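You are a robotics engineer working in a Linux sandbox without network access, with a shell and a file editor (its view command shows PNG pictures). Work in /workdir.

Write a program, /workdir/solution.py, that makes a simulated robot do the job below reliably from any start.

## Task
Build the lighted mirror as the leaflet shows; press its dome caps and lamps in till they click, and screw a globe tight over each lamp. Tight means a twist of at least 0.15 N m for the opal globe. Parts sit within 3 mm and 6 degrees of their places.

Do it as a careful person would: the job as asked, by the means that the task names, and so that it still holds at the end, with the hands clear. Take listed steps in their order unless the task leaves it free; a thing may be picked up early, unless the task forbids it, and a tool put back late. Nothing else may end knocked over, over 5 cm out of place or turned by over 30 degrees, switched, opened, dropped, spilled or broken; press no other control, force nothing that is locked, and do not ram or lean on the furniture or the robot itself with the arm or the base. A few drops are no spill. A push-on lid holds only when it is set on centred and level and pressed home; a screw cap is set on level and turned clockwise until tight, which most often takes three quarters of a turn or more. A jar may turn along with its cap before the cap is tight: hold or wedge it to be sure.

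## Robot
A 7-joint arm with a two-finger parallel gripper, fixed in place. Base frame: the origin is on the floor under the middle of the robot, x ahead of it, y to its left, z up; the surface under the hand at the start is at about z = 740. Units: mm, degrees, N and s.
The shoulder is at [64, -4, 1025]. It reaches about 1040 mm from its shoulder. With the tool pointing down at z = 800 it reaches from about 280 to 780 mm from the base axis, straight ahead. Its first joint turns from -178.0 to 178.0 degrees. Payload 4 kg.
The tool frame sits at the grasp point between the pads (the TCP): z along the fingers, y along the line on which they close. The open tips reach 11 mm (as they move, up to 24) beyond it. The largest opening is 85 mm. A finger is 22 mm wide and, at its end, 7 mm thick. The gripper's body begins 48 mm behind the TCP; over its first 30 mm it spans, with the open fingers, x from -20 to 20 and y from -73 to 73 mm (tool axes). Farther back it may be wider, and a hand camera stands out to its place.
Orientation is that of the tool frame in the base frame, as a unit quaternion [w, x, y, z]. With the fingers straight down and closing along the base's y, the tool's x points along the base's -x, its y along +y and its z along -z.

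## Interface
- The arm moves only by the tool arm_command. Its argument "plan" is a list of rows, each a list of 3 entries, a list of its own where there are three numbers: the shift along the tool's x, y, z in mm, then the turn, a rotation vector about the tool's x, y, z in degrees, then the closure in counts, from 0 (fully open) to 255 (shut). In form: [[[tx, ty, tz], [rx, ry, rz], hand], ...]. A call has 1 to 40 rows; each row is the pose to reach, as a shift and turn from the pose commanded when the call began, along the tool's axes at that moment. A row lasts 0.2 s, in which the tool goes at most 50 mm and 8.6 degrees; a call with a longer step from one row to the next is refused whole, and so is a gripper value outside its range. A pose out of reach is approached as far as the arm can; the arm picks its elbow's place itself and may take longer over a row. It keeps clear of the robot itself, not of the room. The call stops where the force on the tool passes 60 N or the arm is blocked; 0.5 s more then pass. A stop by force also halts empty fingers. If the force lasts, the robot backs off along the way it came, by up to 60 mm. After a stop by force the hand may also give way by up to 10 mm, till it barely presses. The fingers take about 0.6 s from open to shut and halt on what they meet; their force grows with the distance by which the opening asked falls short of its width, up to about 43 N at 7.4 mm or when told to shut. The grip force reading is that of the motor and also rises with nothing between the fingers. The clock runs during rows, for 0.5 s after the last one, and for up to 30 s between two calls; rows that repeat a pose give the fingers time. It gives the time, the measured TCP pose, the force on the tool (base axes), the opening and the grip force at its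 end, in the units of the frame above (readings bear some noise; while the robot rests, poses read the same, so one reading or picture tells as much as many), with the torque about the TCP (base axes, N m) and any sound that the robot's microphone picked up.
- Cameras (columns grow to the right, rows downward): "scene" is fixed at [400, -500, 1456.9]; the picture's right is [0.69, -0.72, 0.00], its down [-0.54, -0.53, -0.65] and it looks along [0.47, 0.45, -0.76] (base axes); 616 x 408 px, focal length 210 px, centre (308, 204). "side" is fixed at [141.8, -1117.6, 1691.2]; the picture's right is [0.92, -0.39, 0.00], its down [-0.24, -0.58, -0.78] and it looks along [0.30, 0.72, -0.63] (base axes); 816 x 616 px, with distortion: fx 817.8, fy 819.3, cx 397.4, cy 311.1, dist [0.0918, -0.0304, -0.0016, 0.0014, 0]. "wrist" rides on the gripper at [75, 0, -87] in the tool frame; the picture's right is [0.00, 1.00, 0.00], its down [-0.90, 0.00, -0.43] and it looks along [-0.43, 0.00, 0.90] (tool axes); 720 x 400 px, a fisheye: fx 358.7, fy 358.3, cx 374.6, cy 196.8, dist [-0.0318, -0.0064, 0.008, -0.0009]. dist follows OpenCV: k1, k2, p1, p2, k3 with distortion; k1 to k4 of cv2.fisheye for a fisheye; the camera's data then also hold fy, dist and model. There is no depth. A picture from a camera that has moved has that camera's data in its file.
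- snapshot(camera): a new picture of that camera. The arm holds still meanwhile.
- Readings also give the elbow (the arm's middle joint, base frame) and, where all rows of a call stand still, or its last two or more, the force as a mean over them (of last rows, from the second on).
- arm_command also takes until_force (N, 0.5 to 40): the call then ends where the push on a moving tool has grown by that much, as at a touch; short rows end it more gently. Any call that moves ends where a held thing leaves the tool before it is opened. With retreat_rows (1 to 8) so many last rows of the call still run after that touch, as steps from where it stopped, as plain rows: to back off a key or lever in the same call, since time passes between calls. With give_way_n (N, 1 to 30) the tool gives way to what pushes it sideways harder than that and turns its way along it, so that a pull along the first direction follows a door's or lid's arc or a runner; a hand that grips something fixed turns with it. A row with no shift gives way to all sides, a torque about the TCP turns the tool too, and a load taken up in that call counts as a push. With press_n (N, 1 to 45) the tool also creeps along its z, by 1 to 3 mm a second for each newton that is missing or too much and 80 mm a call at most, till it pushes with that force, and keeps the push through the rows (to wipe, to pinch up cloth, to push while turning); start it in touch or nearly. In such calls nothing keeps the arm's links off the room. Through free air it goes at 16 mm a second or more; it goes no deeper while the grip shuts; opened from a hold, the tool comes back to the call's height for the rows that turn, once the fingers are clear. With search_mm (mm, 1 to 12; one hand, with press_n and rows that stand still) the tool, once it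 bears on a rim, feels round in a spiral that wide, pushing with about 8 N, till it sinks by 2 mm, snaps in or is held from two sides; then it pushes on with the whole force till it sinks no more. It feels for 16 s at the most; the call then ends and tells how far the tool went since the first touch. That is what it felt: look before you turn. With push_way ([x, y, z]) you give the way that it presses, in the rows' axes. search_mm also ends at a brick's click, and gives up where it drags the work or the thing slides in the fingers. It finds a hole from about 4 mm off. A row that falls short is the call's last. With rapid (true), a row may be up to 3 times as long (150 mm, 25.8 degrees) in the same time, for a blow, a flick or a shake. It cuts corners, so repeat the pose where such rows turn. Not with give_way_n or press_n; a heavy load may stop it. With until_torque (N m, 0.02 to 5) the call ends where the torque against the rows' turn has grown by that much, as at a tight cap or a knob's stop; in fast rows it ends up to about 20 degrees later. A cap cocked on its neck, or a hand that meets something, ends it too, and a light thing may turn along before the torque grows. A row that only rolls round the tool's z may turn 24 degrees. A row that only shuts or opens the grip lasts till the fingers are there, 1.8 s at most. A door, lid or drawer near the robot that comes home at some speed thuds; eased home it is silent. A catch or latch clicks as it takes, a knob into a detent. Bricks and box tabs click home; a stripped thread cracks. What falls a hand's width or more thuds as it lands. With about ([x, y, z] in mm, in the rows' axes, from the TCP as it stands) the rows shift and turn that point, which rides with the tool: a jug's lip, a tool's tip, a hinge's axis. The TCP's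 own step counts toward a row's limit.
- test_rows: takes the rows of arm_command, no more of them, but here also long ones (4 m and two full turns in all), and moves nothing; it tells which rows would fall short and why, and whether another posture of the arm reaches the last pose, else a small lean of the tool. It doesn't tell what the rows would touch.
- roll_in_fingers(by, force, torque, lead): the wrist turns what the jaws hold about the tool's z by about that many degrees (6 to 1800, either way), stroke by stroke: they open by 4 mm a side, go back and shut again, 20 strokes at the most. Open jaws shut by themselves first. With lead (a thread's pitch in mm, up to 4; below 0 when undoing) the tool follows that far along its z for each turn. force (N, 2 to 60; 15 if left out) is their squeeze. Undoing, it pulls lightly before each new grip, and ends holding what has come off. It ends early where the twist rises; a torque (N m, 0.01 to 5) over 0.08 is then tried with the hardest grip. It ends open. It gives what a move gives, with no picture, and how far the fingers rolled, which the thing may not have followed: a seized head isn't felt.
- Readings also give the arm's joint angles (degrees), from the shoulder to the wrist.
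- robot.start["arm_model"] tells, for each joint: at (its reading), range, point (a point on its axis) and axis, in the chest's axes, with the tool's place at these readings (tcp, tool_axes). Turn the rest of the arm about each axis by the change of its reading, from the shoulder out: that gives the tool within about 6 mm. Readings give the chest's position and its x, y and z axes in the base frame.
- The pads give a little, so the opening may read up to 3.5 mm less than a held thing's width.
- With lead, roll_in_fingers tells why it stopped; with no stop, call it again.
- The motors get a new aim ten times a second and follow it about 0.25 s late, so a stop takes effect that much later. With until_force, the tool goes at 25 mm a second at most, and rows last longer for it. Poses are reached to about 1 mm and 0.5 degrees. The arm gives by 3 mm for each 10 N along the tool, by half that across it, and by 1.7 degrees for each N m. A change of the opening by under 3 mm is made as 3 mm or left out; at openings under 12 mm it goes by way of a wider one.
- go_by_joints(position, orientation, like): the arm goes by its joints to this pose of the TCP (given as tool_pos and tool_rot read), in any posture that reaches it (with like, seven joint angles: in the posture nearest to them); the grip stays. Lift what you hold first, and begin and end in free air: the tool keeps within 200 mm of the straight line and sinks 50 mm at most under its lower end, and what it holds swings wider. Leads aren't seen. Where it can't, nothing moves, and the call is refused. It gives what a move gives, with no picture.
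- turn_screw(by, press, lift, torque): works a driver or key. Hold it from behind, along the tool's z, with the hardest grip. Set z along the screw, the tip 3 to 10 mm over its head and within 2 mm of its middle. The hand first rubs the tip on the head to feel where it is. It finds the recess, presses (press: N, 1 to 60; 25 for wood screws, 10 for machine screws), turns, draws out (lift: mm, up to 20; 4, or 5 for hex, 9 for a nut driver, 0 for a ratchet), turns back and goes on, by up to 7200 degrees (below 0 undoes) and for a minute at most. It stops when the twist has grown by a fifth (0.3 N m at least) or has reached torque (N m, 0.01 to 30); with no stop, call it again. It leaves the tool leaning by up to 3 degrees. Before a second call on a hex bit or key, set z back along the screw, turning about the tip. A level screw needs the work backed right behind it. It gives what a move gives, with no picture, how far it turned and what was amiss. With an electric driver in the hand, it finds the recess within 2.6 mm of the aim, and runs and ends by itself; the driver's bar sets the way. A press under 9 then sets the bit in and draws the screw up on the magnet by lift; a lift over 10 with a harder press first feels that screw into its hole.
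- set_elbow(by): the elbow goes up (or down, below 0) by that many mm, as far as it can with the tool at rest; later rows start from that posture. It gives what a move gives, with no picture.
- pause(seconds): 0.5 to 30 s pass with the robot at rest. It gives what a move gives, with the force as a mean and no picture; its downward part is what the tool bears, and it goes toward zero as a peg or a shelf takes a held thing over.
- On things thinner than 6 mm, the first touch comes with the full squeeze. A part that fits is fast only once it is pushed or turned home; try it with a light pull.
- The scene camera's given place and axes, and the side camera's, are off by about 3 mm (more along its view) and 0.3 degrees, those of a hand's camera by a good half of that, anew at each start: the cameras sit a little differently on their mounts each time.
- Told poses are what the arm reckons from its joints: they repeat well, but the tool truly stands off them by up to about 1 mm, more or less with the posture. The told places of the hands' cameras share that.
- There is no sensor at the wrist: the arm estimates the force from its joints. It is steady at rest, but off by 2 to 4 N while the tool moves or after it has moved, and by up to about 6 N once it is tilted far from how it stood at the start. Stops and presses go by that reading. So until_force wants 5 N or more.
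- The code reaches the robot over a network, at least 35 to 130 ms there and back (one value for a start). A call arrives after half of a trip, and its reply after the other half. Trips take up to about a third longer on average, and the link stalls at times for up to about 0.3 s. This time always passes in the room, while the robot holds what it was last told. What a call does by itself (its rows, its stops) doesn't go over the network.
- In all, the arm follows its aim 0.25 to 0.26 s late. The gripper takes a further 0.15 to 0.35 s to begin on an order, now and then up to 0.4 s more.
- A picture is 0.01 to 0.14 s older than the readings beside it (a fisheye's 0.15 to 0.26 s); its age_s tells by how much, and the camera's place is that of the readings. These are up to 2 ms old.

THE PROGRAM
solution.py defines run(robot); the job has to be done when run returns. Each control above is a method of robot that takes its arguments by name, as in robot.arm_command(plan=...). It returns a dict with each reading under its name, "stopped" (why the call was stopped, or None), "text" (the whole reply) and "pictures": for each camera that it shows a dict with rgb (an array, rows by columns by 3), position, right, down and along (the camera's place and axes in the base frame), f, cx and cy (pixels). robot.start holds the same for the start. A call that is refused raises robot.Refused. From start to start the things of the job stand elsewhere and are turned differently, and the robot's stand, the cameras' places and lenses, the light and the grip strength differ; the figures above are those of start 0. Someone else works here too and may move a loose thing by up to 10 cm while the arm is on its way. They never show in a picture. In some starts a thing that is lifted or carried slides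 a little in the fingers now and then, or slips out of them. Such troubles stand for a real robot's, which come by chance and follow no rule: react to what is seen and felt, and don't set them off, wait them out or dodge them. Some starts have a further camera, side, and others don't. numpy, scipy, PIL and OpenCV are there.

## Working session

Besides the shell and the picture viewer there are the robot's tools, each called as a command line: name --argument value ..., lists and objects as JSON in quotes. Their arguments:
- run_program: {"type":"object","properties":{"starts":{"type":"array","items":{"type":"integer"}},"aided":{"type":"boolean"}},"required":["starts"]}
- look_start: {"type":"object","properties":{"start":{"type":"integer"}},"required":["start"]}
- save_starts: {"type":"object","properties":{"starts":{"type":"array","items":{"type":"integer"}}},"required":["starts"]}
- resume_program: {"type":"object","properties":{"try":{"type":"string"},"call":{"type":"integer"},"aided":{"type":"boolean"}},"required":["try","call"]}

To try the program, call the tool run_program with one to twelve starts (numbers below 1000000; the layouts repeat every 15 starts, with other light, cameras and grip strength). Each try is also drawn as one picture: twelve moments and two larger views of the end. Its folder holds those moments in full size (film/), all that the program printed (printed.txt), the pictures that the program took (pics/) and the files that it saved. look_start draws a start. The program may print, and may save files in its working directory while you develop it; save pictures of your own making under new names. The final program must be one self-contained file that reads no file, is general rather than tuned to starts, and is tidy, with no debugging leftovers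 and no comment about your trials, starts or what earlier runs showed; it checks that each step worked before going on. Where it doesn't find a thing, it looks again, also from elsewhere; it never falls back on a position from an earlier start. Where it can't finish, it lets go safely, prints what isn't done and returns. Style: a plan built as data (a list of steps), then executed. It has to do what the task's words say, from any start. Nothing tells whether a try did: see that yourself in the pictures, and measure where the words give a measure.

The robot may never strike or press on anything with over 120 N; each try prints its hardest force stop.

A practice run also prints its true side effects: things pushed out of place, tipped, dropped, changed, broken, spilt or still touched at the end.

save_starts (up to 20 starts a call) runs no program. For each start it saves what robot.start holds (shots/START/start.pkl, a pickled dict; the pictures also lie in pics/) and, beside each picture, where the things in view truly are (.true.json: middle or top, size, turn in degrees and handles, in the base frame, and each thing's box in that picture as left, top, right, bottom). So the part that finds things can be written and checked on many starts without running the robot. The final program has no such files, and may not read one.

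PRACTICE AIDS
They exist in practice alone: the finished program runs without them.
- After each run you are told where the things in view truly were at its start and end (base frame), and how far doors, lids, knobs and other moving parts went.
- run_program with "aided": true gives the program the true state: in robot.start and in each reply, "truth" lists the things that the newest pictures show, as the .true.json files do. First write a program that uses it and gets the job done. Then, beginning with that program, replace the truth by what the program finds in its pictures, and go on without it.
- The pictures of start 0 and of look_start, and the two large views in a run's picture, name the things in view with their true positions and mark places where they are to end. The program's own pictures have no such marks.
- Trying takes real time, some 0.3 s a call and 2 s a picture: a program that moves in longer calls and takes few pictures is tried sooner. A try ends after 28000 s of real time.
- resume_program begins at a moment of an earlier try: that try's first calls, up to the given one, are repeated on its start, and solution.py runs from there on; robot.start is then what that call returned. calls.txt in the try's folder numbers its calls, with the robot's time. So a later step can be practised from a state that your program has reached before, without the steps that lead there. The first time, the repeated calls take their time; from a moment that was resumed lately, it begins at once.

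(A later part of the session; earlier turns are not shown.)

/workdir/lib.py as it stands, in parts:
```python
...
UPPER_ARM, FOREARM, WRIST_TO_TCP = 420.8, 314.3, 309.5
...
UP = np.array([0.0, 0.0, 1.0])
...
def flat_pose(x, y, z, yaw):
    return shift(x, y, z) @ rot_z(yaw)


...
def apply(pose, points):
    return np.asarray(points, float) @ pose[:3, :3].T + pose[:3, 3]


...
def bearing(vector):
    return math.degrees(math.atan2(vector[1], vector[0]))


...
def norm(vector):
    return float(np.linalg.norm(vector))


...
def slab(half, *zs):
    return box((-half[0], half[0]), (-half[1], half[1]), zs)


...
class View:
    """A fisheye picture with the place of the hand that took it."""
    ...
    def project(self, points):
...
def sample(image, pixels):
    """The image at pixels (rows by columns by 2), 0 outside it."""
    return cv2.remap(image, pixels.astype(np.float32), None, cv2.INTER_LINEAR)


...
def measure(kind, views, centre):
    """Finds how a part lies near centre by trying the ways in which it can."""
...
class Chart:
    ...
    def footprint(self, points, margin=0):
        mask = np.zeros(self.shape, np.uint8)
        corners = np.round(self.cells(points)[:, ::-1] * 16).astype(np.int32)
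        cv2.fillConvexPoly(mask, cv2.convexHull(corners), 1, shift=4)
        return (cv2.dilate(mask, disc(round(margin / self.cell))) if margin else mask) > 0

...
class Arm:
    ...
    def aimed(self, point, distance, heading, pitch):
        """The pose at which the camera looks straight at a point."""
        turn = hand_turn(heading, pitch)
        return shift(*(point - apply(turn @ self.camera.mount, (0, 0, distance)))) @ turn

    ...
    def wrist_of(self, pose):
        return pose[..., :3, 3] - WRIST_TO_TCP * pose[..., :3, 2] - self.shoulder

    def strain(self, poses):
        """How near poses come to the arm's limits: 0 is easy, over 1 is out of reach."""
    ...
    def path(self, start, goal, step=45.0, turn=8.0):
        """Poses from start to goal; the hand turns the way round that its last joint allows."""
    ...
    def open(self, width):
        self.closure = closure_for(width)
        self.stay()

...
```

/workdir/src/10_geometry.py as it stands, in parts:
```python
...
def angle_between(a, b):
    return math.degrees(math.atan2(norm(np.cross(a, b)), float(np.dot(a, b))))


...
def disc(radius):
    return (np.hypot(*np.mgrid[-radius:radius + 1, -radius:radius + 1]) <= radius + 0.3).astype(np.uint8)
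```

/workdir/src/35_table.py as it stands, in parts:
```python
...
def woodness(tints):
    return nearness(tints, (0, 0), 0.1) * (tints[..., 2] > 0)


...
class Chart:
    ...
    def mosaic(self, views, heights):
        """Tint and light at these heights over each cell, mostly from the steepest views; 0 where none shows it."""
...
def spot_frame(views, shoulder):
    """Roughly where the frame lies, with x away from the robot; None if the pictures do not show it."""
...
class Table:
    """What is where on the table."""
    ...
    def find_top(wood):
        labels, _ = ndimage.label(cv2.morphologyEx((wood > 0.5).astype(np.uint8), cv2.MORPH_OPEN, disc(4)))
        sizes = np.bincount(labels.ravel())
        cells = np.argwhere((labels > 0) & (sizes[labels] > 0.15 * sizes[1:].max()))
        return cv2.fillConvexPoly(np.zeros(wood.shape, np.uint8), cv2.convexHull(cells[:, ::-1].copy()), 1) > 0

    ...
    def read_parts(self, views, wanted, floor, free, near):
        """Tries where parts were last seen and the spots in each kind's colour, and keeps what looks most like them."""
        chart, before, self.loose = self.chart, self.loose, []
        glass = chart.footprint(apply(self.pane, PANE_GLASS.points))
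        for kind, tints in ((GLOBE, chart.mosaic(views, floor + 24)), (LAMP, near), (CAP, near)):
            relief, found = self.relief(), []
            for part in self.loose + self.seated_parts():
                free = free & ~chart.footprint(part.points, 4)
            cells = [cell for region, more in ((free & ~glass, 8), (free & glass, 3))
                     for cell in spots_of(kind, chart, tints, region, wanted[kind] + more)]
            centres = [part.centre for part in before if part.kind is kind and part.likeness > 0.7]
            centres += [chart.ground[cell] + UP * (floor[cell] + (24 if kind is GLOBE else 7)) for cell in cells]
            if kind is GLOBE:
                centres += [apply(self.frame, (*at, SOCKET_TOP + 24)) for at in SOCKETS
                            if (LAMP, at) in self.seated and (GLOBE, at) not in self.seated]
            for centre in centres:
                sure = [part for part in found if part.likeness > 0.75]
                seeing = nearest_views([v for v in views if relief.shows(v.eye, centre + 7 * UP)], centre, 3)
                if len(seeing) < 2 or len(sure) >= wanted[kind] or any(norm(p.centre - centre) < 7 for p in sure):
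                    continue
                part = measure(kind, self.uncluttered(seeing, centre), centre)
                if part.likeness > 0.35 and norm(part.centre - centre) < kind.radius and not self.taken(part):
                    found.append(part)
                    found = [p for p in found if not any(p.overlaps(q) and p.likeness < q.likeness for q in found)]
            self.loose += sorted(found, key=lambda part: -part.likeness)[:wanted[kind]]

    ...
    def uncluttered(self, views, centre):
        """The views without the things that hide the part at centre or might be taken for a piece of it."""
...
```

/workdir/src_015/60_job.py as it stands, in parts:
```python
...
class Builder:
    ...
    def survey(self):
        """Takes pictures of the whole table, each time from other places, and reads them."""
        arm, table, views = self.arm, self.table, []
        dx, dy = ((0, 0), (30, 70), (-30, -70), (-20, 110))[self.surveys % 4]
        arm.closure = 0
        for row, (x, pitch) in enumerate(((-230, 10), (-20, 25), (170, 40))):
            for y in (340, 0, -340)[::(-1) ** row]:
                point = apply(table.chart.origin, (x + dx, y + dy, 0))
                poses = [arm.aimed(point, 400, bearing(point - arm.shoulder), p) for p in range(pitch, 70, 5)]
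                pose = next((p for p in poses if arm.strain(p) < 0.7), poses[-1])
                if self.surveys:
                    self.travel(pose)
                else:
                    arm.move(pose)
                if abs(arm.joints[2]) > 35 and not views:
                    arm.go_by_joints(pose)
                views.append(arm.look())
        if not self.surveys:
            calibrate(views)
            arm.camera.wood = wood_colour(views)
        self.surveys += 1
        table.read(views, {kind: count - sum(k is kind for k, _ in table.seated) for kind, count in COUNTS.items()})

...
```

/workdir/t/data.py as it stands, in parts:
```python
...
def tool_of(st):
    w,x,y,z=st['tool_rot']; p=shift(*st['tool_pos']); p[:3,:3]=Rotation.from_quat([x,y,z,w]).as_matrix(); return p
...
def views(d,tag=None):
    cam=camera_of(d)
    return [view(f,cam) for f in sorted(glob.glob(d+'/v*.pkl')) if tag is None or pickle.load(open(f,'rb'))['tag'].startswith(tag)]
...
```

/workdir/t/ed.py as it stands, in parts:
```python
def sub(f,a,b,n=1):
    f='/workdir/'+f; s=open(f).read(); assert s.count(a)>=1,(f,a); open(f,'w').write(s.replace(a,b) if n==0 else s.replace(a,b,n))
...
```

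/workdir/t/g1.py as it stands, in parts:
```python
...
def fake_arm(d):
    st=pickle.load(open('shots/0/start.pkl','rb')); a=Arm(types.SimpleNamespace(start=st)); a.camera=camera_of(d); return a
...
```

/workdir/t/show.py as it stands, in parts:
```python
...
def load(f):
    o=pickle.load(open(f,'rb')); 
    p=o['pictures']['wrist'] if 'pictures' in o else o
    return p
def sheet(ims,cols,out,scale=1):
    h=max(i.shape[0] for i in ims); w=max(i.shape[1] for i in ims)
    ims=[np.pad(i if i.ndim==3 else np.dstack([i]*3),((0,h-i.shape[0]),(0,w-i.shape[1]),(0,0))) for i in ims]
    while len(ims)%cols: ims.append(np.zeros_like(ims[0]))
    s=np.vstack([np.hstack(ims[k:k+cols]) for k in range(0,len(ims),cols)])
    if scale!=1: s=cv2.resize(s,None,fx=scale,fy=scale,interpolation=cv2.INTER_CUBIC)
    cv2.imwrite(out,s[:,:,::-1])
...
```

```bash
cd /workdir && time python3 -m t.m3 015_start2 015_start3 015_start12 2>&1 | cut -c1-200
```

```text
015_start2 22.6 s [4, 6, 6]
   pane (array([  -4., -265.,   16.]), array([ 0. , -0. ,  0.1]))   board (array([  -2.9, -290.6,    0. ]), array([0., 0., 0.]))   rack (array([-81.2, 294.2,   0. ]), array([ 0. ,  0. , -0.1]))   leaf
   globe [ 48. 223.  35.] 1.00 tilt 0  0 
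   globe [  4. 368.  36.] 1.00 tilt 0 [-0.9  0.4  5.4] 0 
   globe [  4. 294.  36.] 1.00 tilt 0 [-1.2  0.7  5. ] 0 
   globe [-243.  281.   27.] 1.00 tilt 0 [0.7 1.3 4.3] 0 
   globe [221. 388.  29.] 0.99 tilt 0  90 
   globe [-68. 475.  29.] 0.98 tilt 0 [ 0.1 -0.1  6.4] 0 
    lamp [ 28. 455.  11.] 0.92 tilt 89 [ 0.3 -0.1  4.4] 90 -1
    lamp [ 71. 333.  18.] 0.92 tilt 94 [-1.3  1.9  2.8] 90 -2
    lamp [-127.  308.   10.] 0.88 tilt 89 [ 0.6 -0.   2.7] 90 1
    lamp [-159.  266.    8.] 0.87 tilt 88 [0.8 1.7 1.3] 90 0
    lamp [-172.  216.    8.] 0.82 tilt 96 [-1.6  1.2  0.9] 90 -2
    lamp [-72. 169.  10.] 0.69 tilt 102 [ 9.1  0.3 -1.2] 110 -153
   e cap [   2. -476.    5.] 1.00 tilt 0 [-0.6  0.5 -2.4] 0 
   e cap [  21. -389.   17.] 0.98 tilt 0 [0.6 1.2 2.1] 0 
   e cap [-179. -252.    8.] 0.98 tilt 0 [1.3 1.5 1.2] 0 
   e cap [-189. -192.    8.] 0.95 tilt 0 [0.7 1.8 0.7] 0 
015_start3 19.7 s [4, 6, 6]
   pane (array([  -7.7, -269.7,   16. ]), array([-0. ,  0. , -6.7]))   board (array([ -10.7, -294.5,    0. ]), array([ 0. ,  0. , -6.5]))   rack (array([-56.8, 297. ,   0. ]), array([ 0. ,  0. , -4.5]
   globe [ 29. 290.  35.] 1.00 tilt 0 [-0.5  0.8  3.6] 0 
   globe [ 42. 477.  27.] 0.99 tilt 0  90 
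   globe [ 35. 364.  36.] 0.99 tilt 0 [-0.6  0.5  4.5] 0 
   globe [295. 231.  24.] 0.98 tilt 0  90 
   globe [471. 383.  33.] 0.62 tilt 0  90 
   globe [-363. -730.   46.] 0.59 tilt 0  0 
    lamp [-109.  381.    8.] 0.90 tilt 90 [-0.4  0.4  1.2] 90 0
    lamp [-145.  385.    8.] 0.88 tilt 90 [-0.2  1.9  1.1] 90 0
    lamp [-75. 336.  16.] 0.87 tilt 86 [-0.4  3.   1.2] 90 -8
    lamp [-67. 450.   7.] 0.87 tilt 97 [-1.8  1.8  0.2] 90 -1
    lamp [108. 332.  15.] 0.84 tilt 95 [0.4 1.  0.4] 90 -86
    lamp [-126.  273.    8.] 0.83 tilt 91 [0.7 1.6 1.1] 90 1
   e cap [-227. -392.    7.] 1.00 tilt 0 [0.7 0.8 0.4] 0 
   e cap [-135. -445.    7.] 0.99 tilt 0 [1.5 1.7 0.4] 0 
   e cap [-230. -126.    7.] 0.92 tilt 0 [1.  0.7 0.2] 0 
   e cap [  69. -380.   15.] 0.91 tilt 0 [0.6 1.3 0.3] 0 
015_start12 17.5 s [4, 6, 6]
   pane (array([  -5.2, -265.7,   16. ]), array([-0., -0.,  0.]))   board (array([  -5.5, -291. ,    0. ]), array([0. , 0. , 0.1]))   rack (array([-81.5, 295.9,   0. ]), array([ 0. ,  0. , -0.1]))   l
   globe [-281.  364.   27.] 1.00 tilt 0  90 
   globe [  4. 369.  33.] 1.00 tilt 0 [0.4 1.  2.2] 0 
   globe [  4. 295.  33.] 1.00 tilt 0 [0.6 0.7 2.1] 0 
   globe [110. 227.  35.] 0.99 tilt 0  90 
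   globe [-238.  145.   26.] 0.99 tilt 0 [1.1 0.7 2.7] 0 
   globe [ -0. 195.  34.] 0.96 tilt 0 [1.  0.2 2.9] 0 
    lamp [-147.   76.    8.] 0.91 tilt 88 [ 1.8 -0.3  1.2] 90 -1
    lamp [ 88. 388.  15.] 0.89 tilt 91 [-0.2  3.1 -0.2] 90 0
    lamp [-145.  367.    6.] 0.87 tilt 90 [ 0.6  2.6 -1. ] 90 1
    lamp [137. 282.   9.] 0.86 tilt 86 [-0.7 -0.1  1.5] 90 -3
    lamp [-104.  253.   15.] 0.83 tilt 88 [-0.1 -0.6 -0.2] 90 3
    lamp [-154.  259.    8.] 0.82 tilt 89 [ 0.4 -0.6  0.7] 90 1
   e cap [-180. -255.    6.] 1.00 tilt 0 [ 1.  -0.6 -0.7] 0 
   e cap [  74. -427.    6.] 1.00 tilt 0 [ 1.4 -0.7 -0.8] 0 
   e cap [  44. -466.    7.] 1.00 tilt 0 [ 1.6 -1.3 -0.4] 0 
   e cap [ -97. -495.    6.] 0.99 tilt 0 [ 2.2 -1.2 -1. ] 0 
real	1m3.887s
user	1m3.581s
sys	0m0.757s
```

```bash
cd /workdir && grep -h '= table' runs/015_start3/log.txt | cut -c1-300; python3 -m t.m3 015_start3 >/dev/null
```

```text
= table [ 648.5 -150.6  740. ] [('dome cap', 4, 4), ('capsule lamp', 6, 6), ('opal globe', 6, 6)] [] mount [ 77.8   -0.43 -91.56] weak []
= table [ 648.7 -151.1  740. ] [('dome cap', 0, 0), ('capsule lamp', 6, 6), ('opal globe', 6, 6)] [] mount [ 77.8   -0.43 -91.56] weak []
= table [ 649.  -150.6  740. ] [('dome cap', 0, 0), ('capsule lamp', 0, 1), ('opal globe', 6, 6)] [] mount [ 77.8   -0.43 -91.56] weak []
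= table [ 649.6 -151.2  740. ] [('dome cap', 0, 0), ('capsule lamp', 0, 1), ('opal globe', 6, 6)] [] mount [ 77.8   -0.43 -91.56] weak []
= table [ 649.1 -151.   740. ] [('dome cap', 0, 0), ('capsule lamp', 1, 1), ('opal globe', 6, 6)] [] mount [ 77.8   -0.43 -91.56] weak [('capsule lamp', array([75.8, 50.2, 30.5]), 0.37)]
= table [ 649.1 -151.2  740. ] [('dome cap', 0, 0), ('capsule lamp', 1, 1), ('opal globe', 6, 6)] [] mount [ 77.8   -0.43 -91.56] weak [('capsule lamp', array([-340.3, -175.8,    7.2]), 0.62)]
= table [ 648.9 -150.7  740. ] [('dome cap', 0, 0), ('capsule lamp', 1, 1), ('opal globe', 6, 6)] [] mount [ 77.8   -0.43 -91.56] weak [('capsule lamp', array([ 71. , -61.4,  34.9]), 0.36)]
```

View /workdir/v/a.png

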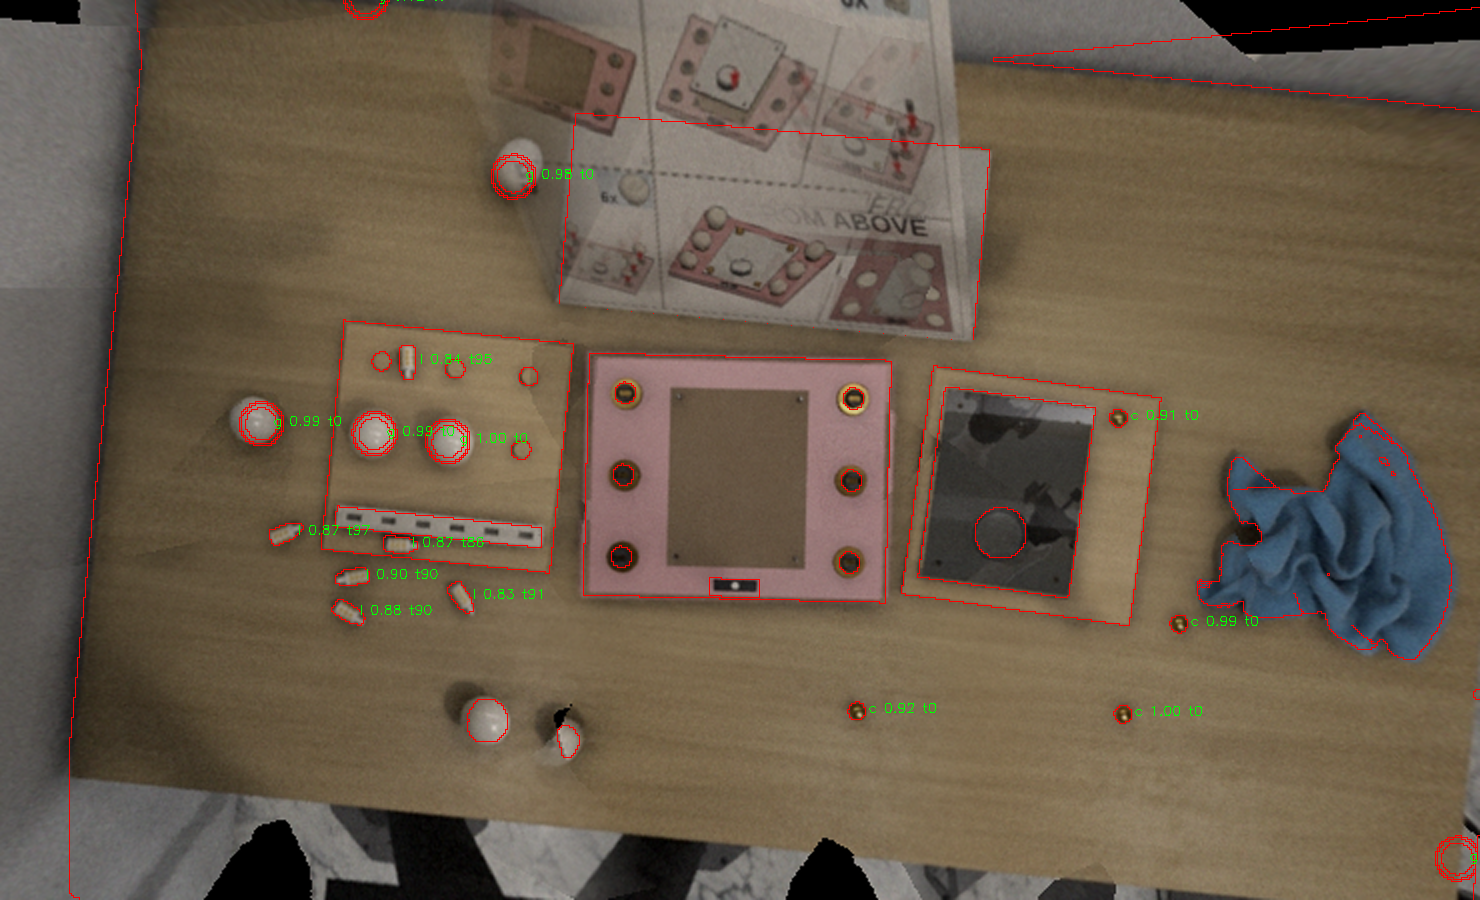

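```bash
cd /workdir && sed -n '/def read_parts/,/def measure_again/p' src_015/35_table.py; sed -n '/    def read(/,/def leaflet_heights/p' src_015/35_table.py; cat > t/m6.py <<'E'
from t.m3 import *
d='runs/'+sys.argv[1]
vs=views(d,'survey')[:9]; F=spot_frame(views(d,'first')[:1],np.array([60,0,1025])); T=Table(F)
wood=woodness(T.chart.mosaic(vs,0)); top=T.find_top(wood)
cnt=sum(sample(v.clear,v.project(T.chart.ground+20*UP)) for v in vs)
cv2.imwrite('v/a.png',(np.dstack([np.minimum(cnt,3)/3,wood,top*.5])[::-1,::-1]*255).astype(np.uint8))
E
python3 -m t.m6 015_start3
```

```text
    def read_parts(self, views, wanted, floor, free, near):
        """Tries the spots in each kind's colour, big parts first, and keeps those that look most like that kind."""
        chart = self.chart
        for kind, tints in ((GLOBE, chart.mosaic(views, floor + 24)), (LAMP, near), (CAP, near)):
            relief, found = self.relief(), []
            for part in self.loose + self.seated_parts():
                free = free & ~chart.footprint(part.points, 4)
            for cell in spots_of(kind, chart, tints, free, 3 * wanted[kind]):
                centre = chart.ground[cell] + UP * (floor[cell] + (24 if kind is GLOBE else 7))
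                near_views = nearest_views([v for v in views if relief.shows(v.eye, centre)], centre, 3)
                if near_views and sum(part.likeness > 0.7 for part in found) < wanted[kind]:
                    part = measure(kind, self.uncluttered(near_views, centre), centre)
                    if part.likeness > 0.35 and norm(part.centre - centre) < kind.radius:
                        found.append(part)
                        found = [p for p in found if not any(p.overlaps(q) and p.likeness < q.likeness for q in found)]
            self.loose += sorted(found, key=lambda part: -part.likeness)[:wanted[kind]]

    def measure_again(self, part, views):
    def read(self, views, wanted):
        """Finds everything anew in pictures of the whole table; wanted tells how many parts of each kind lie loose."""
        chart = self.chart
        wood, high = woodness(chart.mosaic(views, 0)), chart.mosaic(views, 20)
        top = self.find_top(wood)
        self.read_frame(views, high)
        free = top & ~chart.footprint(apply(self.frame, slab(FRAME_HALF, 0)), 2)
        if self.leaflet is None:
            pose, score = chart.find_box((1 - wood) * free, wood, (50, LEAFLET_HALF[1]), range(-12, 13), band=50)
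            self.leaflet = pose @ shift(LEAFLET_HALF[0] - 50, 0, 0) if score > 0.3 else None
        views = [view.without(self.leaflet_bodies()) for view in views]
        stand = self.leaflet_heights()
        self.read_pane_and_rack(views, high, top & (stand == 0))
        floor = self.floor()
        near = chart.mosaic(views, floor + 7)
        cloth = cv2.morphologyEx((top & (near[..., 0] < -0.27)).astype(np.uint8), cv2.MORPH_OPEN, disc(2)) > 0
        walls = ndimage.maximum_filter1d(top, 61, axis=0, origin=-30) == 0     # none on the robot's side
        self.inland = cv2.erode(top.astype(np.uint8), disc(35)) > 0
        self.clutter = np.maximum.reduce([stand, 45.0 * cloth, 600.0 * walls]).astype(np.float32)
        self.loose = []
        free = (cv2.erode(top.astype(np.uint8), disc(8)) > 0) & (near[..., 2] > 0) & (self.clutter == 0)
        free &= cv2.dilate(self.heap(self.fittings() + ([] if self.pane_home else self.flat_things()[1:2])), disc(1)) < 17
        self.read_parts(views, wanted, floor, free, near)
        for part in self.loose:
            free &= ~chart.footprint(part.points, 10)
        odd = free & (cv2.dilate(floor, disc(4)) < 12) & (nearness(near, (0, 0), 0.16) < 0.3)
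        odd = cv2.morphologyEx(odd.astype(np.uint8), cv2.MORPH_OPEN, disc(2))
        self.clutter = np.maximum(self.clutter, odd * (floor + 22))

    @staticmethod
    def find_top(wood):
        labels, _ = ndimage.label(cv2.morphologyEx((wood > 0.5).astype(np.uint8), cv2.MORPH_OPEN, disc(4)))
        sizes = np.bincount(labels.ravel())
        cells = np.argwhere((labels > 0) & (sizes[labels] > 0.15 * sizes[1:].max()))
        return cv2.fillConvexPoly(np.zeros(wood.shape, np.uint8), cv2.convexHull(cells[:, ::-1].copy()), 1) > 0

    def leaflet_heights(self):
```

View /workdir/v/a.png

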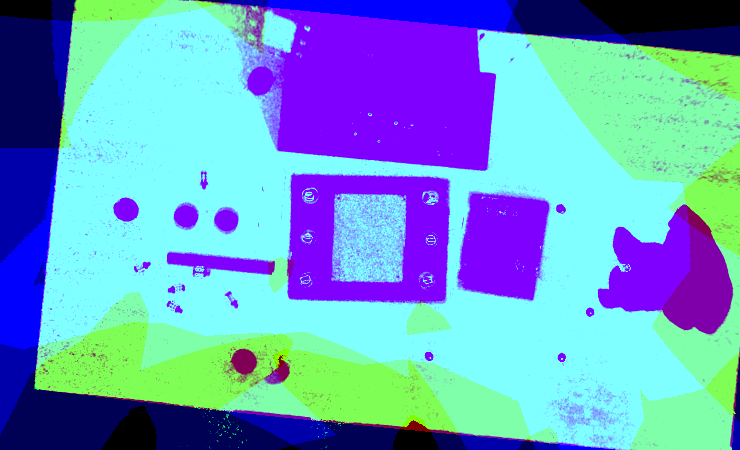

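```bash
cd /workdir && cat > t/m7.py <<'E'
from t.g1 import *
d='runs/015_start3'; a=fake_arm(d); ims=[]
for F in (flat_pose(648,-150,740,0),flat_pose(560,50,740,20)):
  for rows,ys in ((((-230,10),(-20,25),(170,40)),(340,0,-340)),(((-310,5),(-170,15),(0,25),(170,40)),(340,0,-340)),(((-300,5),(-100,20),(140,40)),(400,130,-130,-400))):
    T=Table(F); cnt=0; st=[]
    for row,(x,pitch) in enumerate(rows):
        for y in ys:
            point=apply(T.chart.origin,(x,y,0))
            poses=[a.aimed(point,400,bearing(point-a.shoulder),p) for p in range(pitch,70,5)]
            pose=next((p for p in poses if a.strain(p)<0.7),poses[-1]); st.append((round(float(a.strain(pose)),1),round(math.degrees(math.asin(pose[2,0])))))
            v=View(a.camera,np.zeros((400,720,3),np.uint8),pose,85); P=T.chart.ground+10*UP
            cnt=cnt+sample(v.clear,v.project(P))*(np.linalg.norm(P-v.eye,axis=-1)<620)
    print(st); im=np.array([(0,0,0),(255,0,0),(255,200,0),(0,200,0)],np.uint8)[np.minimum(cnt,3)]
    im[T.chart.footprint(apply(F,slab((345,560),0)))&~T.chart.footprint(apply(F,slab((341,556),0)))]=255
    ims.append(cv2.resize(im[::-1,::-1].copy(),None,fx=.6,fy=.6))
sheet(ims,3,'v/a.png')
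E
python3 -m t.m7; python3 - <<'E'
import json,glob,numpy as np
# where do parts lie relative to the frame?
R=[]
for f in sorted(glob.glob('/workdir/shots/*/pics/*scene.true.json'))+sorted(glob.glob('/workdir/shots/*/*scene.true.json')):
    T=json.load(open(f)); T=T if isinstance(T,list) else T.get('things',T)
    fr=[t for t in T if 'frame' in t['name']]
    if not fr: continue
    fr=fr[0]; c=np.array(fr['centre'] if 'centre' in fr else fr['middle']); a=np.radians((fr['yaw']+90+90)%180-90)
    for t in T:
        if any(k in t['name'] for k in('cap','lamp','globe')):
            p=np.array(t['centre'])-c; R.append((p[0]*np.cos(a)+p[1]*np.sin(a),-p[0]*np.sin(a)+p[1]*np.cos(a)))
    print(f[-40:],c[:2],round(np.degrees(a)))
R=np.array(R); print(len(R),R.min(0),R.max(0))
E
```

```text
[(0.0, 10), (0.0, 10), (0.4, 10), (0.0, 25), (0.0, 25), (0.3, 25), (0.2, 40), (0.2, 40), (0.2, 40)]
[(0.0, 5), (0.0, 5), (0.5, 5), (0.0, 15), (0.0, 15), (0.3, 15), (0.0, 25), (0.0, 25), (0.4, 25), (0.2, 40), (0.2, 40), (0.2, 40)]
[(0.0, 5), (0.0, 5), (0.0, 5), (0.6, 10), (0.0, 20), (0.0, 20), (0.0, 20), (0.6, 20), (0.2, 40), (0.3, 40), (0.2, 40), (0.3, 40)]
[(0.0, 10), (0.0, 10), (0.0, 10), (0.0, 25), (0.0, 25), (0.0, 25), (0.4, 40), (0.4, 40), (0.2, 40)]
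[(0.0, 5), (0.0, 5), (0.0, 5), (0.0, 15), (0.0, 15), (0.0, 15), (0.0, 25), (0.0, 25), (0.0, 25), (0.4, 40), (0.4, 40), (0.2, 40)]
[(0.0, 5), (0.2, 5), (0.0, 5), (0.4, 5), (0.0, 20), (0.0, 20), (0.0, 20), (0.0, 20), (0.4, 40), (0.5, 40), (0.4, 40), (0.1, 40)]
workdir/shots/0/pics/000_scene.true.json [ 619. -105.] 0
workdir/shots/1/pics/000_scene.true.json [ 596. -106.] 0
orkdir/shots/10/pics/000_scene.true.json [600.  -5.] 0
orkdir/shots/11/pics/000_scene.true.json [569.  41.] 2
orkdir/shots/12/pics/000_scene.true.json [600.  45.] 0
orkdir/shots/13/pics/000_scene.true.json [ 564. -111.] -1
orkdir/shots/14/pics/000_scene.true.json [ 597. -103.] -3
workdir/shots/2/pics/000_scene.true.json [600.  -5.] 0
workdir/shots/3/pics/000_scene.true.json [ 649. -152.] 5
workdir/shots/4/pics/000_scene.true.json [ 622. -196.] -1
workdir/shots/5/pics/000_scene.true.json [ 433. -444.] -44
workdir/shots/6/pics/000_scene.true.json [595. -60.] -2
workdir/shots/7/pics/000_scene.true.json [ 569. -104.] 0
workdir/shots/8/pics/000_scene.true.json [600.  45.] 0
workdir/shots/9/pics/000_scene.true.json [600.  45.] 0
210 [-273.22141077 -493.        ] [284.84863298 535.29184932]
```

View /workdir/v/a.png

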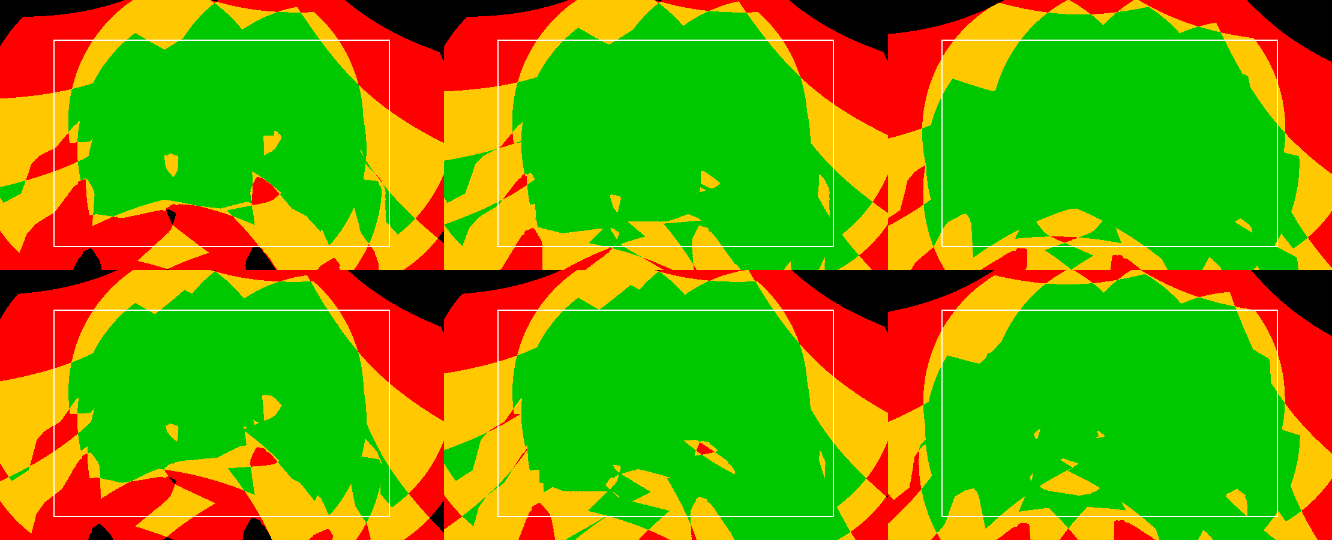

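```bash
cd /workdir && python3 - <<'E'
import sys; sys.path.insert(0,'t')
from ed import *
f='src/35_table.py'
sub(f,"if len(seeing) < 2 or len(sure)","if not seeing or len(sure)")
sub(f,"""                part = measure(kind, self.uncluttered(seeing, centre), centre)
""","""                part = measure(kind, self.uncluttered(seeing, centre), centre)
                part.likeness -= 0.15 * (len(seeing) == 1)
""")
sub(f,"self.inland = cv2.erode(top.astype(np.uint8), disc(35)) > 0","self.inland = shrunk(top, 35)")
sub(f,"free = (cv2.erode(top.astype(np.uint8), disc(8)) > 0) & ","free = shrunk(top, 8) & ")
open('src/10_geometry.py','a').write('''

def shrunk(mask, cells):
    return cv2.erode(mask.astype(np.uint8), disc(cells), borderValue=0) > 0
''')
f='src/60_job.py'
sub(f,"""enumerate(((-230, 10), (-20, 25), (170, 40))):
            for y in (340, 0, -340)[::(-1) ** row]:""","""enumerate(((-300, 5), (-100, 20), (140, 40))):
            for y in (400, 130, -130, -400)[::(-1) ** row]:""")
sub(f,"((0, 0), (30, 70), (-30, -70), (-20, 110))","((0, 0), (40, 60), (70, -60), (20, 110))")
E
./mk.sh; cat > t/e7.py <<'E'
from t.g1 import *
a=fake_arm('runs/015_start0'); R=[]
for d in sorted(glob.glob('runs/015_start*')):
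    for f in sorted(glob.glob(d+'/v*.pkl'))[::2]:
        st=pickle.load(open(f,'rb'))['state']; w=a.wrist_of(tool_of(st)); span=norm(w); al=w/span; ac=UP-al*al[2]; ac/=norm(ac)
        foot=min((UPPER_ARM**2-FOREARM**2+span**2)/(2*span),UPPER_ARM); top=a.shoulder+al*foot+ac*math.sqrt(UPPER_ARM**2-foot**2)
        e=np.array(st['elbow'])-a.shoulder; e=e-al*(e@al)
        R.append((abs(st['joint angles'][2]),top[2]-st['elbow'][2],angle_between(e,ac),st['joint angles'][1]))
R=np.array(R)
for lo,hi in((0,10),(10,20),(20,30),(30,45),(45,60),(60,90),(90,180)):
    m=(R[:,0]>=lo)&(R[:,0]<hi)
    if m.any(): print(lo,hi,m.sum(),'def',np.percentile(R[m,1],[10,50,90]).round(),'swivel',np.percentile(R[m,2],[10,50,90]).round(),'j2',np.percentile(R[m,3],[10,50,90]).round())
E
python3 -m t.e7; python3 -m t.g1 015_start2 015_start3 015_start12 | grep -v globe | cut -c1-170
```

```text
0 10 367 def [-0.  0.  1.] swivel [1. 2. 7.] j2 [15. 36. 57.]
10 20 243 def [0. 2. 6.] swivel [ 3.  8. 13.] j2 [16. 38. 57.]
20 30 174 def [ 2.  8. 14.] swivel [ 7. 15. 22.] j2 [18. 39. 58.]
30 45 105 def [ 9. 20. 38.] swivel [17. 23. 34.] j2 [25. 42. 61.]
45 60 75 def [35. 55. 85.] swivel [31. 42. 51.] j2 [40. 60. 68.]
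60 90 59 def [ 66. 101. 166.] swivel [40. 55. 68.] j2 [43. 66. 79.]
90 180 1 def [127. 127. 127.] swivel [103. 103. 103.] j2 [98. 98. 98.]
Still running in the background as job /tmp/bash_jobs.1000/6cf1a9b0cb77 (pid 5063).
```

```bash
cd /workdir; J=/tmp/bash_jobs.1000/6cf1a9b0cb77; cat $J/rc 2>/dev/null; cat $J/stdout | tail -50; cat $J/stderr | tail; ps aux | grep python | head; free -m
```

```text
0 10 367 def [-0.  0.  1.] swivel [1. 2. 7.] j2 [15. 36. 57.]
10 20 243 def [0. 2. 6.] swivel [ 3.  8. 13.] j2 [16. 38. 57.]
20 30 174 def [ 2.  8. 14.] swivel [ 7. 15. 22.] j2 [18. 39. 58.]
30 45 105 def [ 9. 20. 38.] swivel [17. 23. 34.] j2 [25. 42. 61.]
45 60 75 def [35. 55. 85.] swivel [31. 42. 51.] j2 [40. 60. 68.]
60 90 59 def [ 66. 101. 166.] swivel [40. 55. 68.] j2 [43. 66. 79.]
90 180 1 def [127. 127. 127.] swivel [103. 103. 103.] j2 [98. 98. 98.]
agent     5204  0.0  0.0   4320  2652 ?        S    03:30   0:00 grep python
               total        used        free      shared  buff/cache   available
Mem:            3984         587        3405          13         231        3397
Swap:              0           0           0
```

```bash
cd /workdir && kill -INT 5073; sleep 2; J=/tmp/bash_jobs.1000/6cf1a9b0cb77; tail -40 $J/stdout; tail -30 $J/stderr; ps aux | grep t.g1 | head -3
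```

```text
      rest 6.23 [-310. -207.   29.] cost 3.04 head 55 pitch -7 open 61 w 43.0 sq 1 alpha -7 ready 0 part-in-tool [-0.3  0.   8.9] drop 0.0 3.1s
      rest 4.55 [-238.   -8.   33.] cost 3.04 head -4 pitch -7 open 61 w 43.0 sq 1 alpha -7 ready 0 part-in-tool [-0.3 -0.   8.9] drop 0.0 19.1s
      rest 4.60 [-239.   -7.   33.] cost 3.04 head -4 pitch -7 open 61 w 43.0 sq 1 alpha -7 ready 0 part-in-tool [-0.3 -0.   8.9] drop 0.0 18.0s
 lamp [-109.  381.    7.] t90 cost 4.57 head 11 pitch 0 open 50 w 31.8 sq 0 alpha 179 ready 0 part-in-tool [ 3.   1.2 16.8] drop 0.0 1.0s 0.1s
      rest 3.54 [-312. -204.   24.] cost 1.85 head 25 pitch 44 open 32 w 14.2 sq 1 alpha -45 ready 1 part-in-tool [-0.8  0.  25.3] drop 0.0 5.1s
 lamp [-145.  385.    7.] t90 cost 4.41 head 60 pitch 7 open 19 w 14.2 sq 1 alpha 98 ready 0 part-in-tool [ 6.1  0.  20.3] drop 0.0 0.6s 0.1s
      rest 3.53 [-303. -204.   26.] cost 1.84 head 25 pitch 44 open 32 w 14.2 sq 1 alpha -45 ready 1 part-in-tool [-0.9 -0.  25.4] drop 0.0 5.3s
 lamp [-75. 336.  15.] t86 cost 5.21 head -1 pitch 0 open 42 w 32.3 sq 0 alpha 0 ready 0 part-in-tool [ 7.5 -1.2 16.5] drop 0.0 1.1s 0.1s
      rest 3.44 [-325. -210.   24.] cost 1.76 head -124 pitch 44 open 32 w 14.2 sq 1 alpha -41 ready 1 part-in-tool [-0.6 -0.  25.1] drop 0.0 5.1s
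 lamp [-67. 450.   9.] t97 cost 3.13 head 113 pitch -7 open 32 w 14.2 sq 1 alpha 89 ready 0 part-in-tool [-2.9  0.  18.1] drop 0.0 0.4s 0.1s
      rest 3.61 [-314. -209.   25.] cost 1.86 head 25 pitch 44 open 32 w 14.2 sq 1 alpha -45 ready 1 part-in-tool [-0.9  0.  25.4] drop 0.0 5.2s
 lamp [108. 332.  16.] t95 cost 4.59 head 1 pitch 0 open 32 w 14.2 sq 1 alpha 95 ready 0 part-in-tool [-2.   0.  22.8] drop 0.0 0.2s 0.1s
      rest 3.56 [-311. -207.   30.] cost 1.83 head 25 pitch 44 open 32 w 14.2 sq 1 alpha -45 ready 1 part-in-tool [-0.9 -0.  25.4] drop 0.0 5.4s
 lamp [-126.  273.    7.] t91 cost 3.09 head 35 pitch 0 open 32 w 14.2 sq 1 alpha 91 ready 0 part-in-tool [-3.5 -0.  17.5] drop 0.0 0.1s 0.1s
      rest 3.49 [-314. -209.   25.] cost 1.86 head 25 pitch 44 open 32 w 14.2 sq 1 alpha -45 ready 1 part-in-tool [-0.9 -0.  25.4] drop 0.0 5.5s
e cap [-227. -392.    7.] t0 cost 3.67 head -109 pitch 22 open 34 w 15.8 sq 1 alpha 22 ready 0 part-in-tool [-7.3 -0.  19. ] drop 0.0 5.3s 0.1s
      rest 5.08 [-315. -209.   27.] cost 3.67 head -64 pitch -22 open 34 w 15.8 sq 1 alpha -22 ready 0 part-in-tool [ 7.3 -0.  19. ] drop 0.0 193.4s
e cap [-135. -445.    7.] t0 cost 3.61 head -94 pitch 14 open 26 w 15.8 sq 1 alpha 14 ready 1 part-in-tool [-5.4  0.  21.7] drop 0.0 2.0s 0.1s
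      seat 0.0 ((80, 60), np.float64(90.0))
e cap [-230. -126.    7.] t0 cost 3.67 head -154 pitch -22 open 34 w 15.8 sq 1 alpha -22 ready 0 part-in-tool [ 7.3 -0.  19. ] drop 0.0 5.6s 0.1s
      rest 5.02 [-315. -209.   27.] cost 3.67 head -139 pitch -22 open 34 w 15.8 sq 1 alpha -22 ready 0 part-in-tool [ 7.3  0.  19. ] drop 0.0 242.7s
e cap [  69. -380.   15.] t0 cost 3.79 head -19 pitch 44 open 34 w 15.8 sq 1 alpha 45 ready 0 part-in-tool [-6.6  0.  19.8] drop 0.0 0.8s 0.1s
      rest 6.00 [-324. -213.   26.] cost 3.67 head -154 pitch -22 open 34 w 15.8 sq 1 alpha -22 ready 0 part-in-tool [ 7.3  0.  19. ] drop 0.0 92.1s
      rest 5.15 [-200. -357.   33.] cost 3.04 head 0 pitch -7 open 61 w 43.0 sq 1 alpha -7 ready 0 part-in-tool [-0.3  0.   8.9] drop 0.0 16.8s
      rest 5.17 [-203. -358.   33.] cost 3.04 head 0 pitch -7 open 61 w 43.0 sq 1 alpha -7 ready 0 part-in-tool [-0.3  0.   8.9] drop 0.0 18.4s
      rest 5.12 [-203. -358.   33.] cost 3.04 head 29 pitch -7 open 61 w 43.0 sq 1 alpha -7 ready 0 part-in-tool [-0.3 -0.   8.9] drop 0.0 15.2s
      rest 5.10 [-204. -359.   33.] cost 3.04 head 29 pitch -7 open 61 w 43.0 sq 1 alpha -7 ready 0 part-in-tool [-0.3  0.   8.9] drop 0.0 15.7s
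      rest 5.00 [-200. -357.   33.] cost 3.04 head 0 pitch -7 open 61 w 43.0 sq 1 alpha -7 ready 0 part-in-tool [-0.3  0.   8.9] drop 0.0 15.2s
      rest 5.05 [-203. -358.   33.] cost 3.04 head 29 pitch -7 open 61 w 43.0 sq 1 alpha -7 ready 0 part-in-tool [-0.3 -0.   8.9] drop 0.0 17.5s
 lamp [-147.   76.    7.] t88 cost 5.16 head 125 pitch -7 open 24 w 14.2 sq 1 alpha -96 ready 0 part-in-tool [-7.5 -0.  21. ] drop 0.0 1.0s 0.1s
      rest 3.75 [-189. -390.   27.] cost 1.75 head 29 pitch 44 open 32 w 14.2 sq 1 alpha -45 ready 1 part-in-tool [-0.9 -0.  25.4] drop 0.0 4.5s
 lamp [ 88. 388.  15.] t91 cost 4.99 head 26 pitch 22 open 50 w 31.9 sq 0 alpha -157 ready 0 part-in-tool [-4.4 -1.2 18.9] drop 0.0 0.2s 0.1s
      rest 4.65 [-207. -401.   26.] cost 2.17 head -120 pitch 52 open 32 w 14.2 sq 1 alpha -38 ready 1 part-in-tool [-2.2  0.  24.9] drop 0.0 5.3s
 lamp [-145.  367.    7.] t90 cost 3.29 head 46 pitch 0 open 24 w 14.2 sq 1 alpha 90 ready 0 part-in-tool [-3.5  0.  17.9] drop 0.0 0.2s 0.1s
      rest 3.95 [-201. -397.   25.] cost 1.76 head 29 pitch 44 open 32 w 14.2 sq 1 alpha -44 ready 1 part-in-tool [-0.9  0.  25.4] drop 0.0 4.1s
 lamp [137. 282.   8.] t86 cost 5.18 head 66 pitch 22 open 19 w 14.1 sq 1 alpha -63 ready 0 part-in-tool [-8.2  0.  18.7] drop 0.0 0.8s 0.1s
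      rest 3.96 [-204. -400.   27.] cost 1.75 head -120 pitch 44 open 32 w 14.1 sq 1 alpha -45 ready 1 part-in-tool [-0.9  0.  25.4] drop 0.0 3.3s
 lamp [-104.  253.   15.] t88 NONE 1.3s 0.1s
 lamp [-154.  259.    7.] t89 cost 3.10 head 93 pitch 44 open 19 w 14.2 sq 1 alpha -44 ready 1 part-in-tool [-0.  -0.  26.7] drop 0.0 0.2s 0.1s
      seat 0.04979072685652464 ((82, -114), np.float64(90.0))
Traceback (most recent call last):
  File "/workdir/t/g1.py", line 14, in <module>
    t=time.time(); r=T.relief(p); g=P.grasp(p,r); t1=time.time()-t
                                    ~~~~~~~^^^^^
  File "/workdir/lib.py", line 1394, in grasp
    choice = self.fit_fingers(part, heading, pitch, hold, relief, hold.ready and to_use)
  File "/workdir/lib.py", line 1423, in fit_fingers
    shut = relief.lack(poses, hand_points(round(width))[0], 0)
  File "/workdir/lib.py", line 1051, in lack
    placed = np.einsum("nij,kj->nki", poses[:, :3, :3], points) + poses[:, None, :3, 3]
             ~~~~~~~~~^^^^^^^^^^^^^^^^^^^^^^^^^^^^^^^^^^^^^^^^^
KeyboardInterrupt
agent     5227  0.0  0.0   4320  2676 ?        S    03:30   0:00 grep t.g1
```

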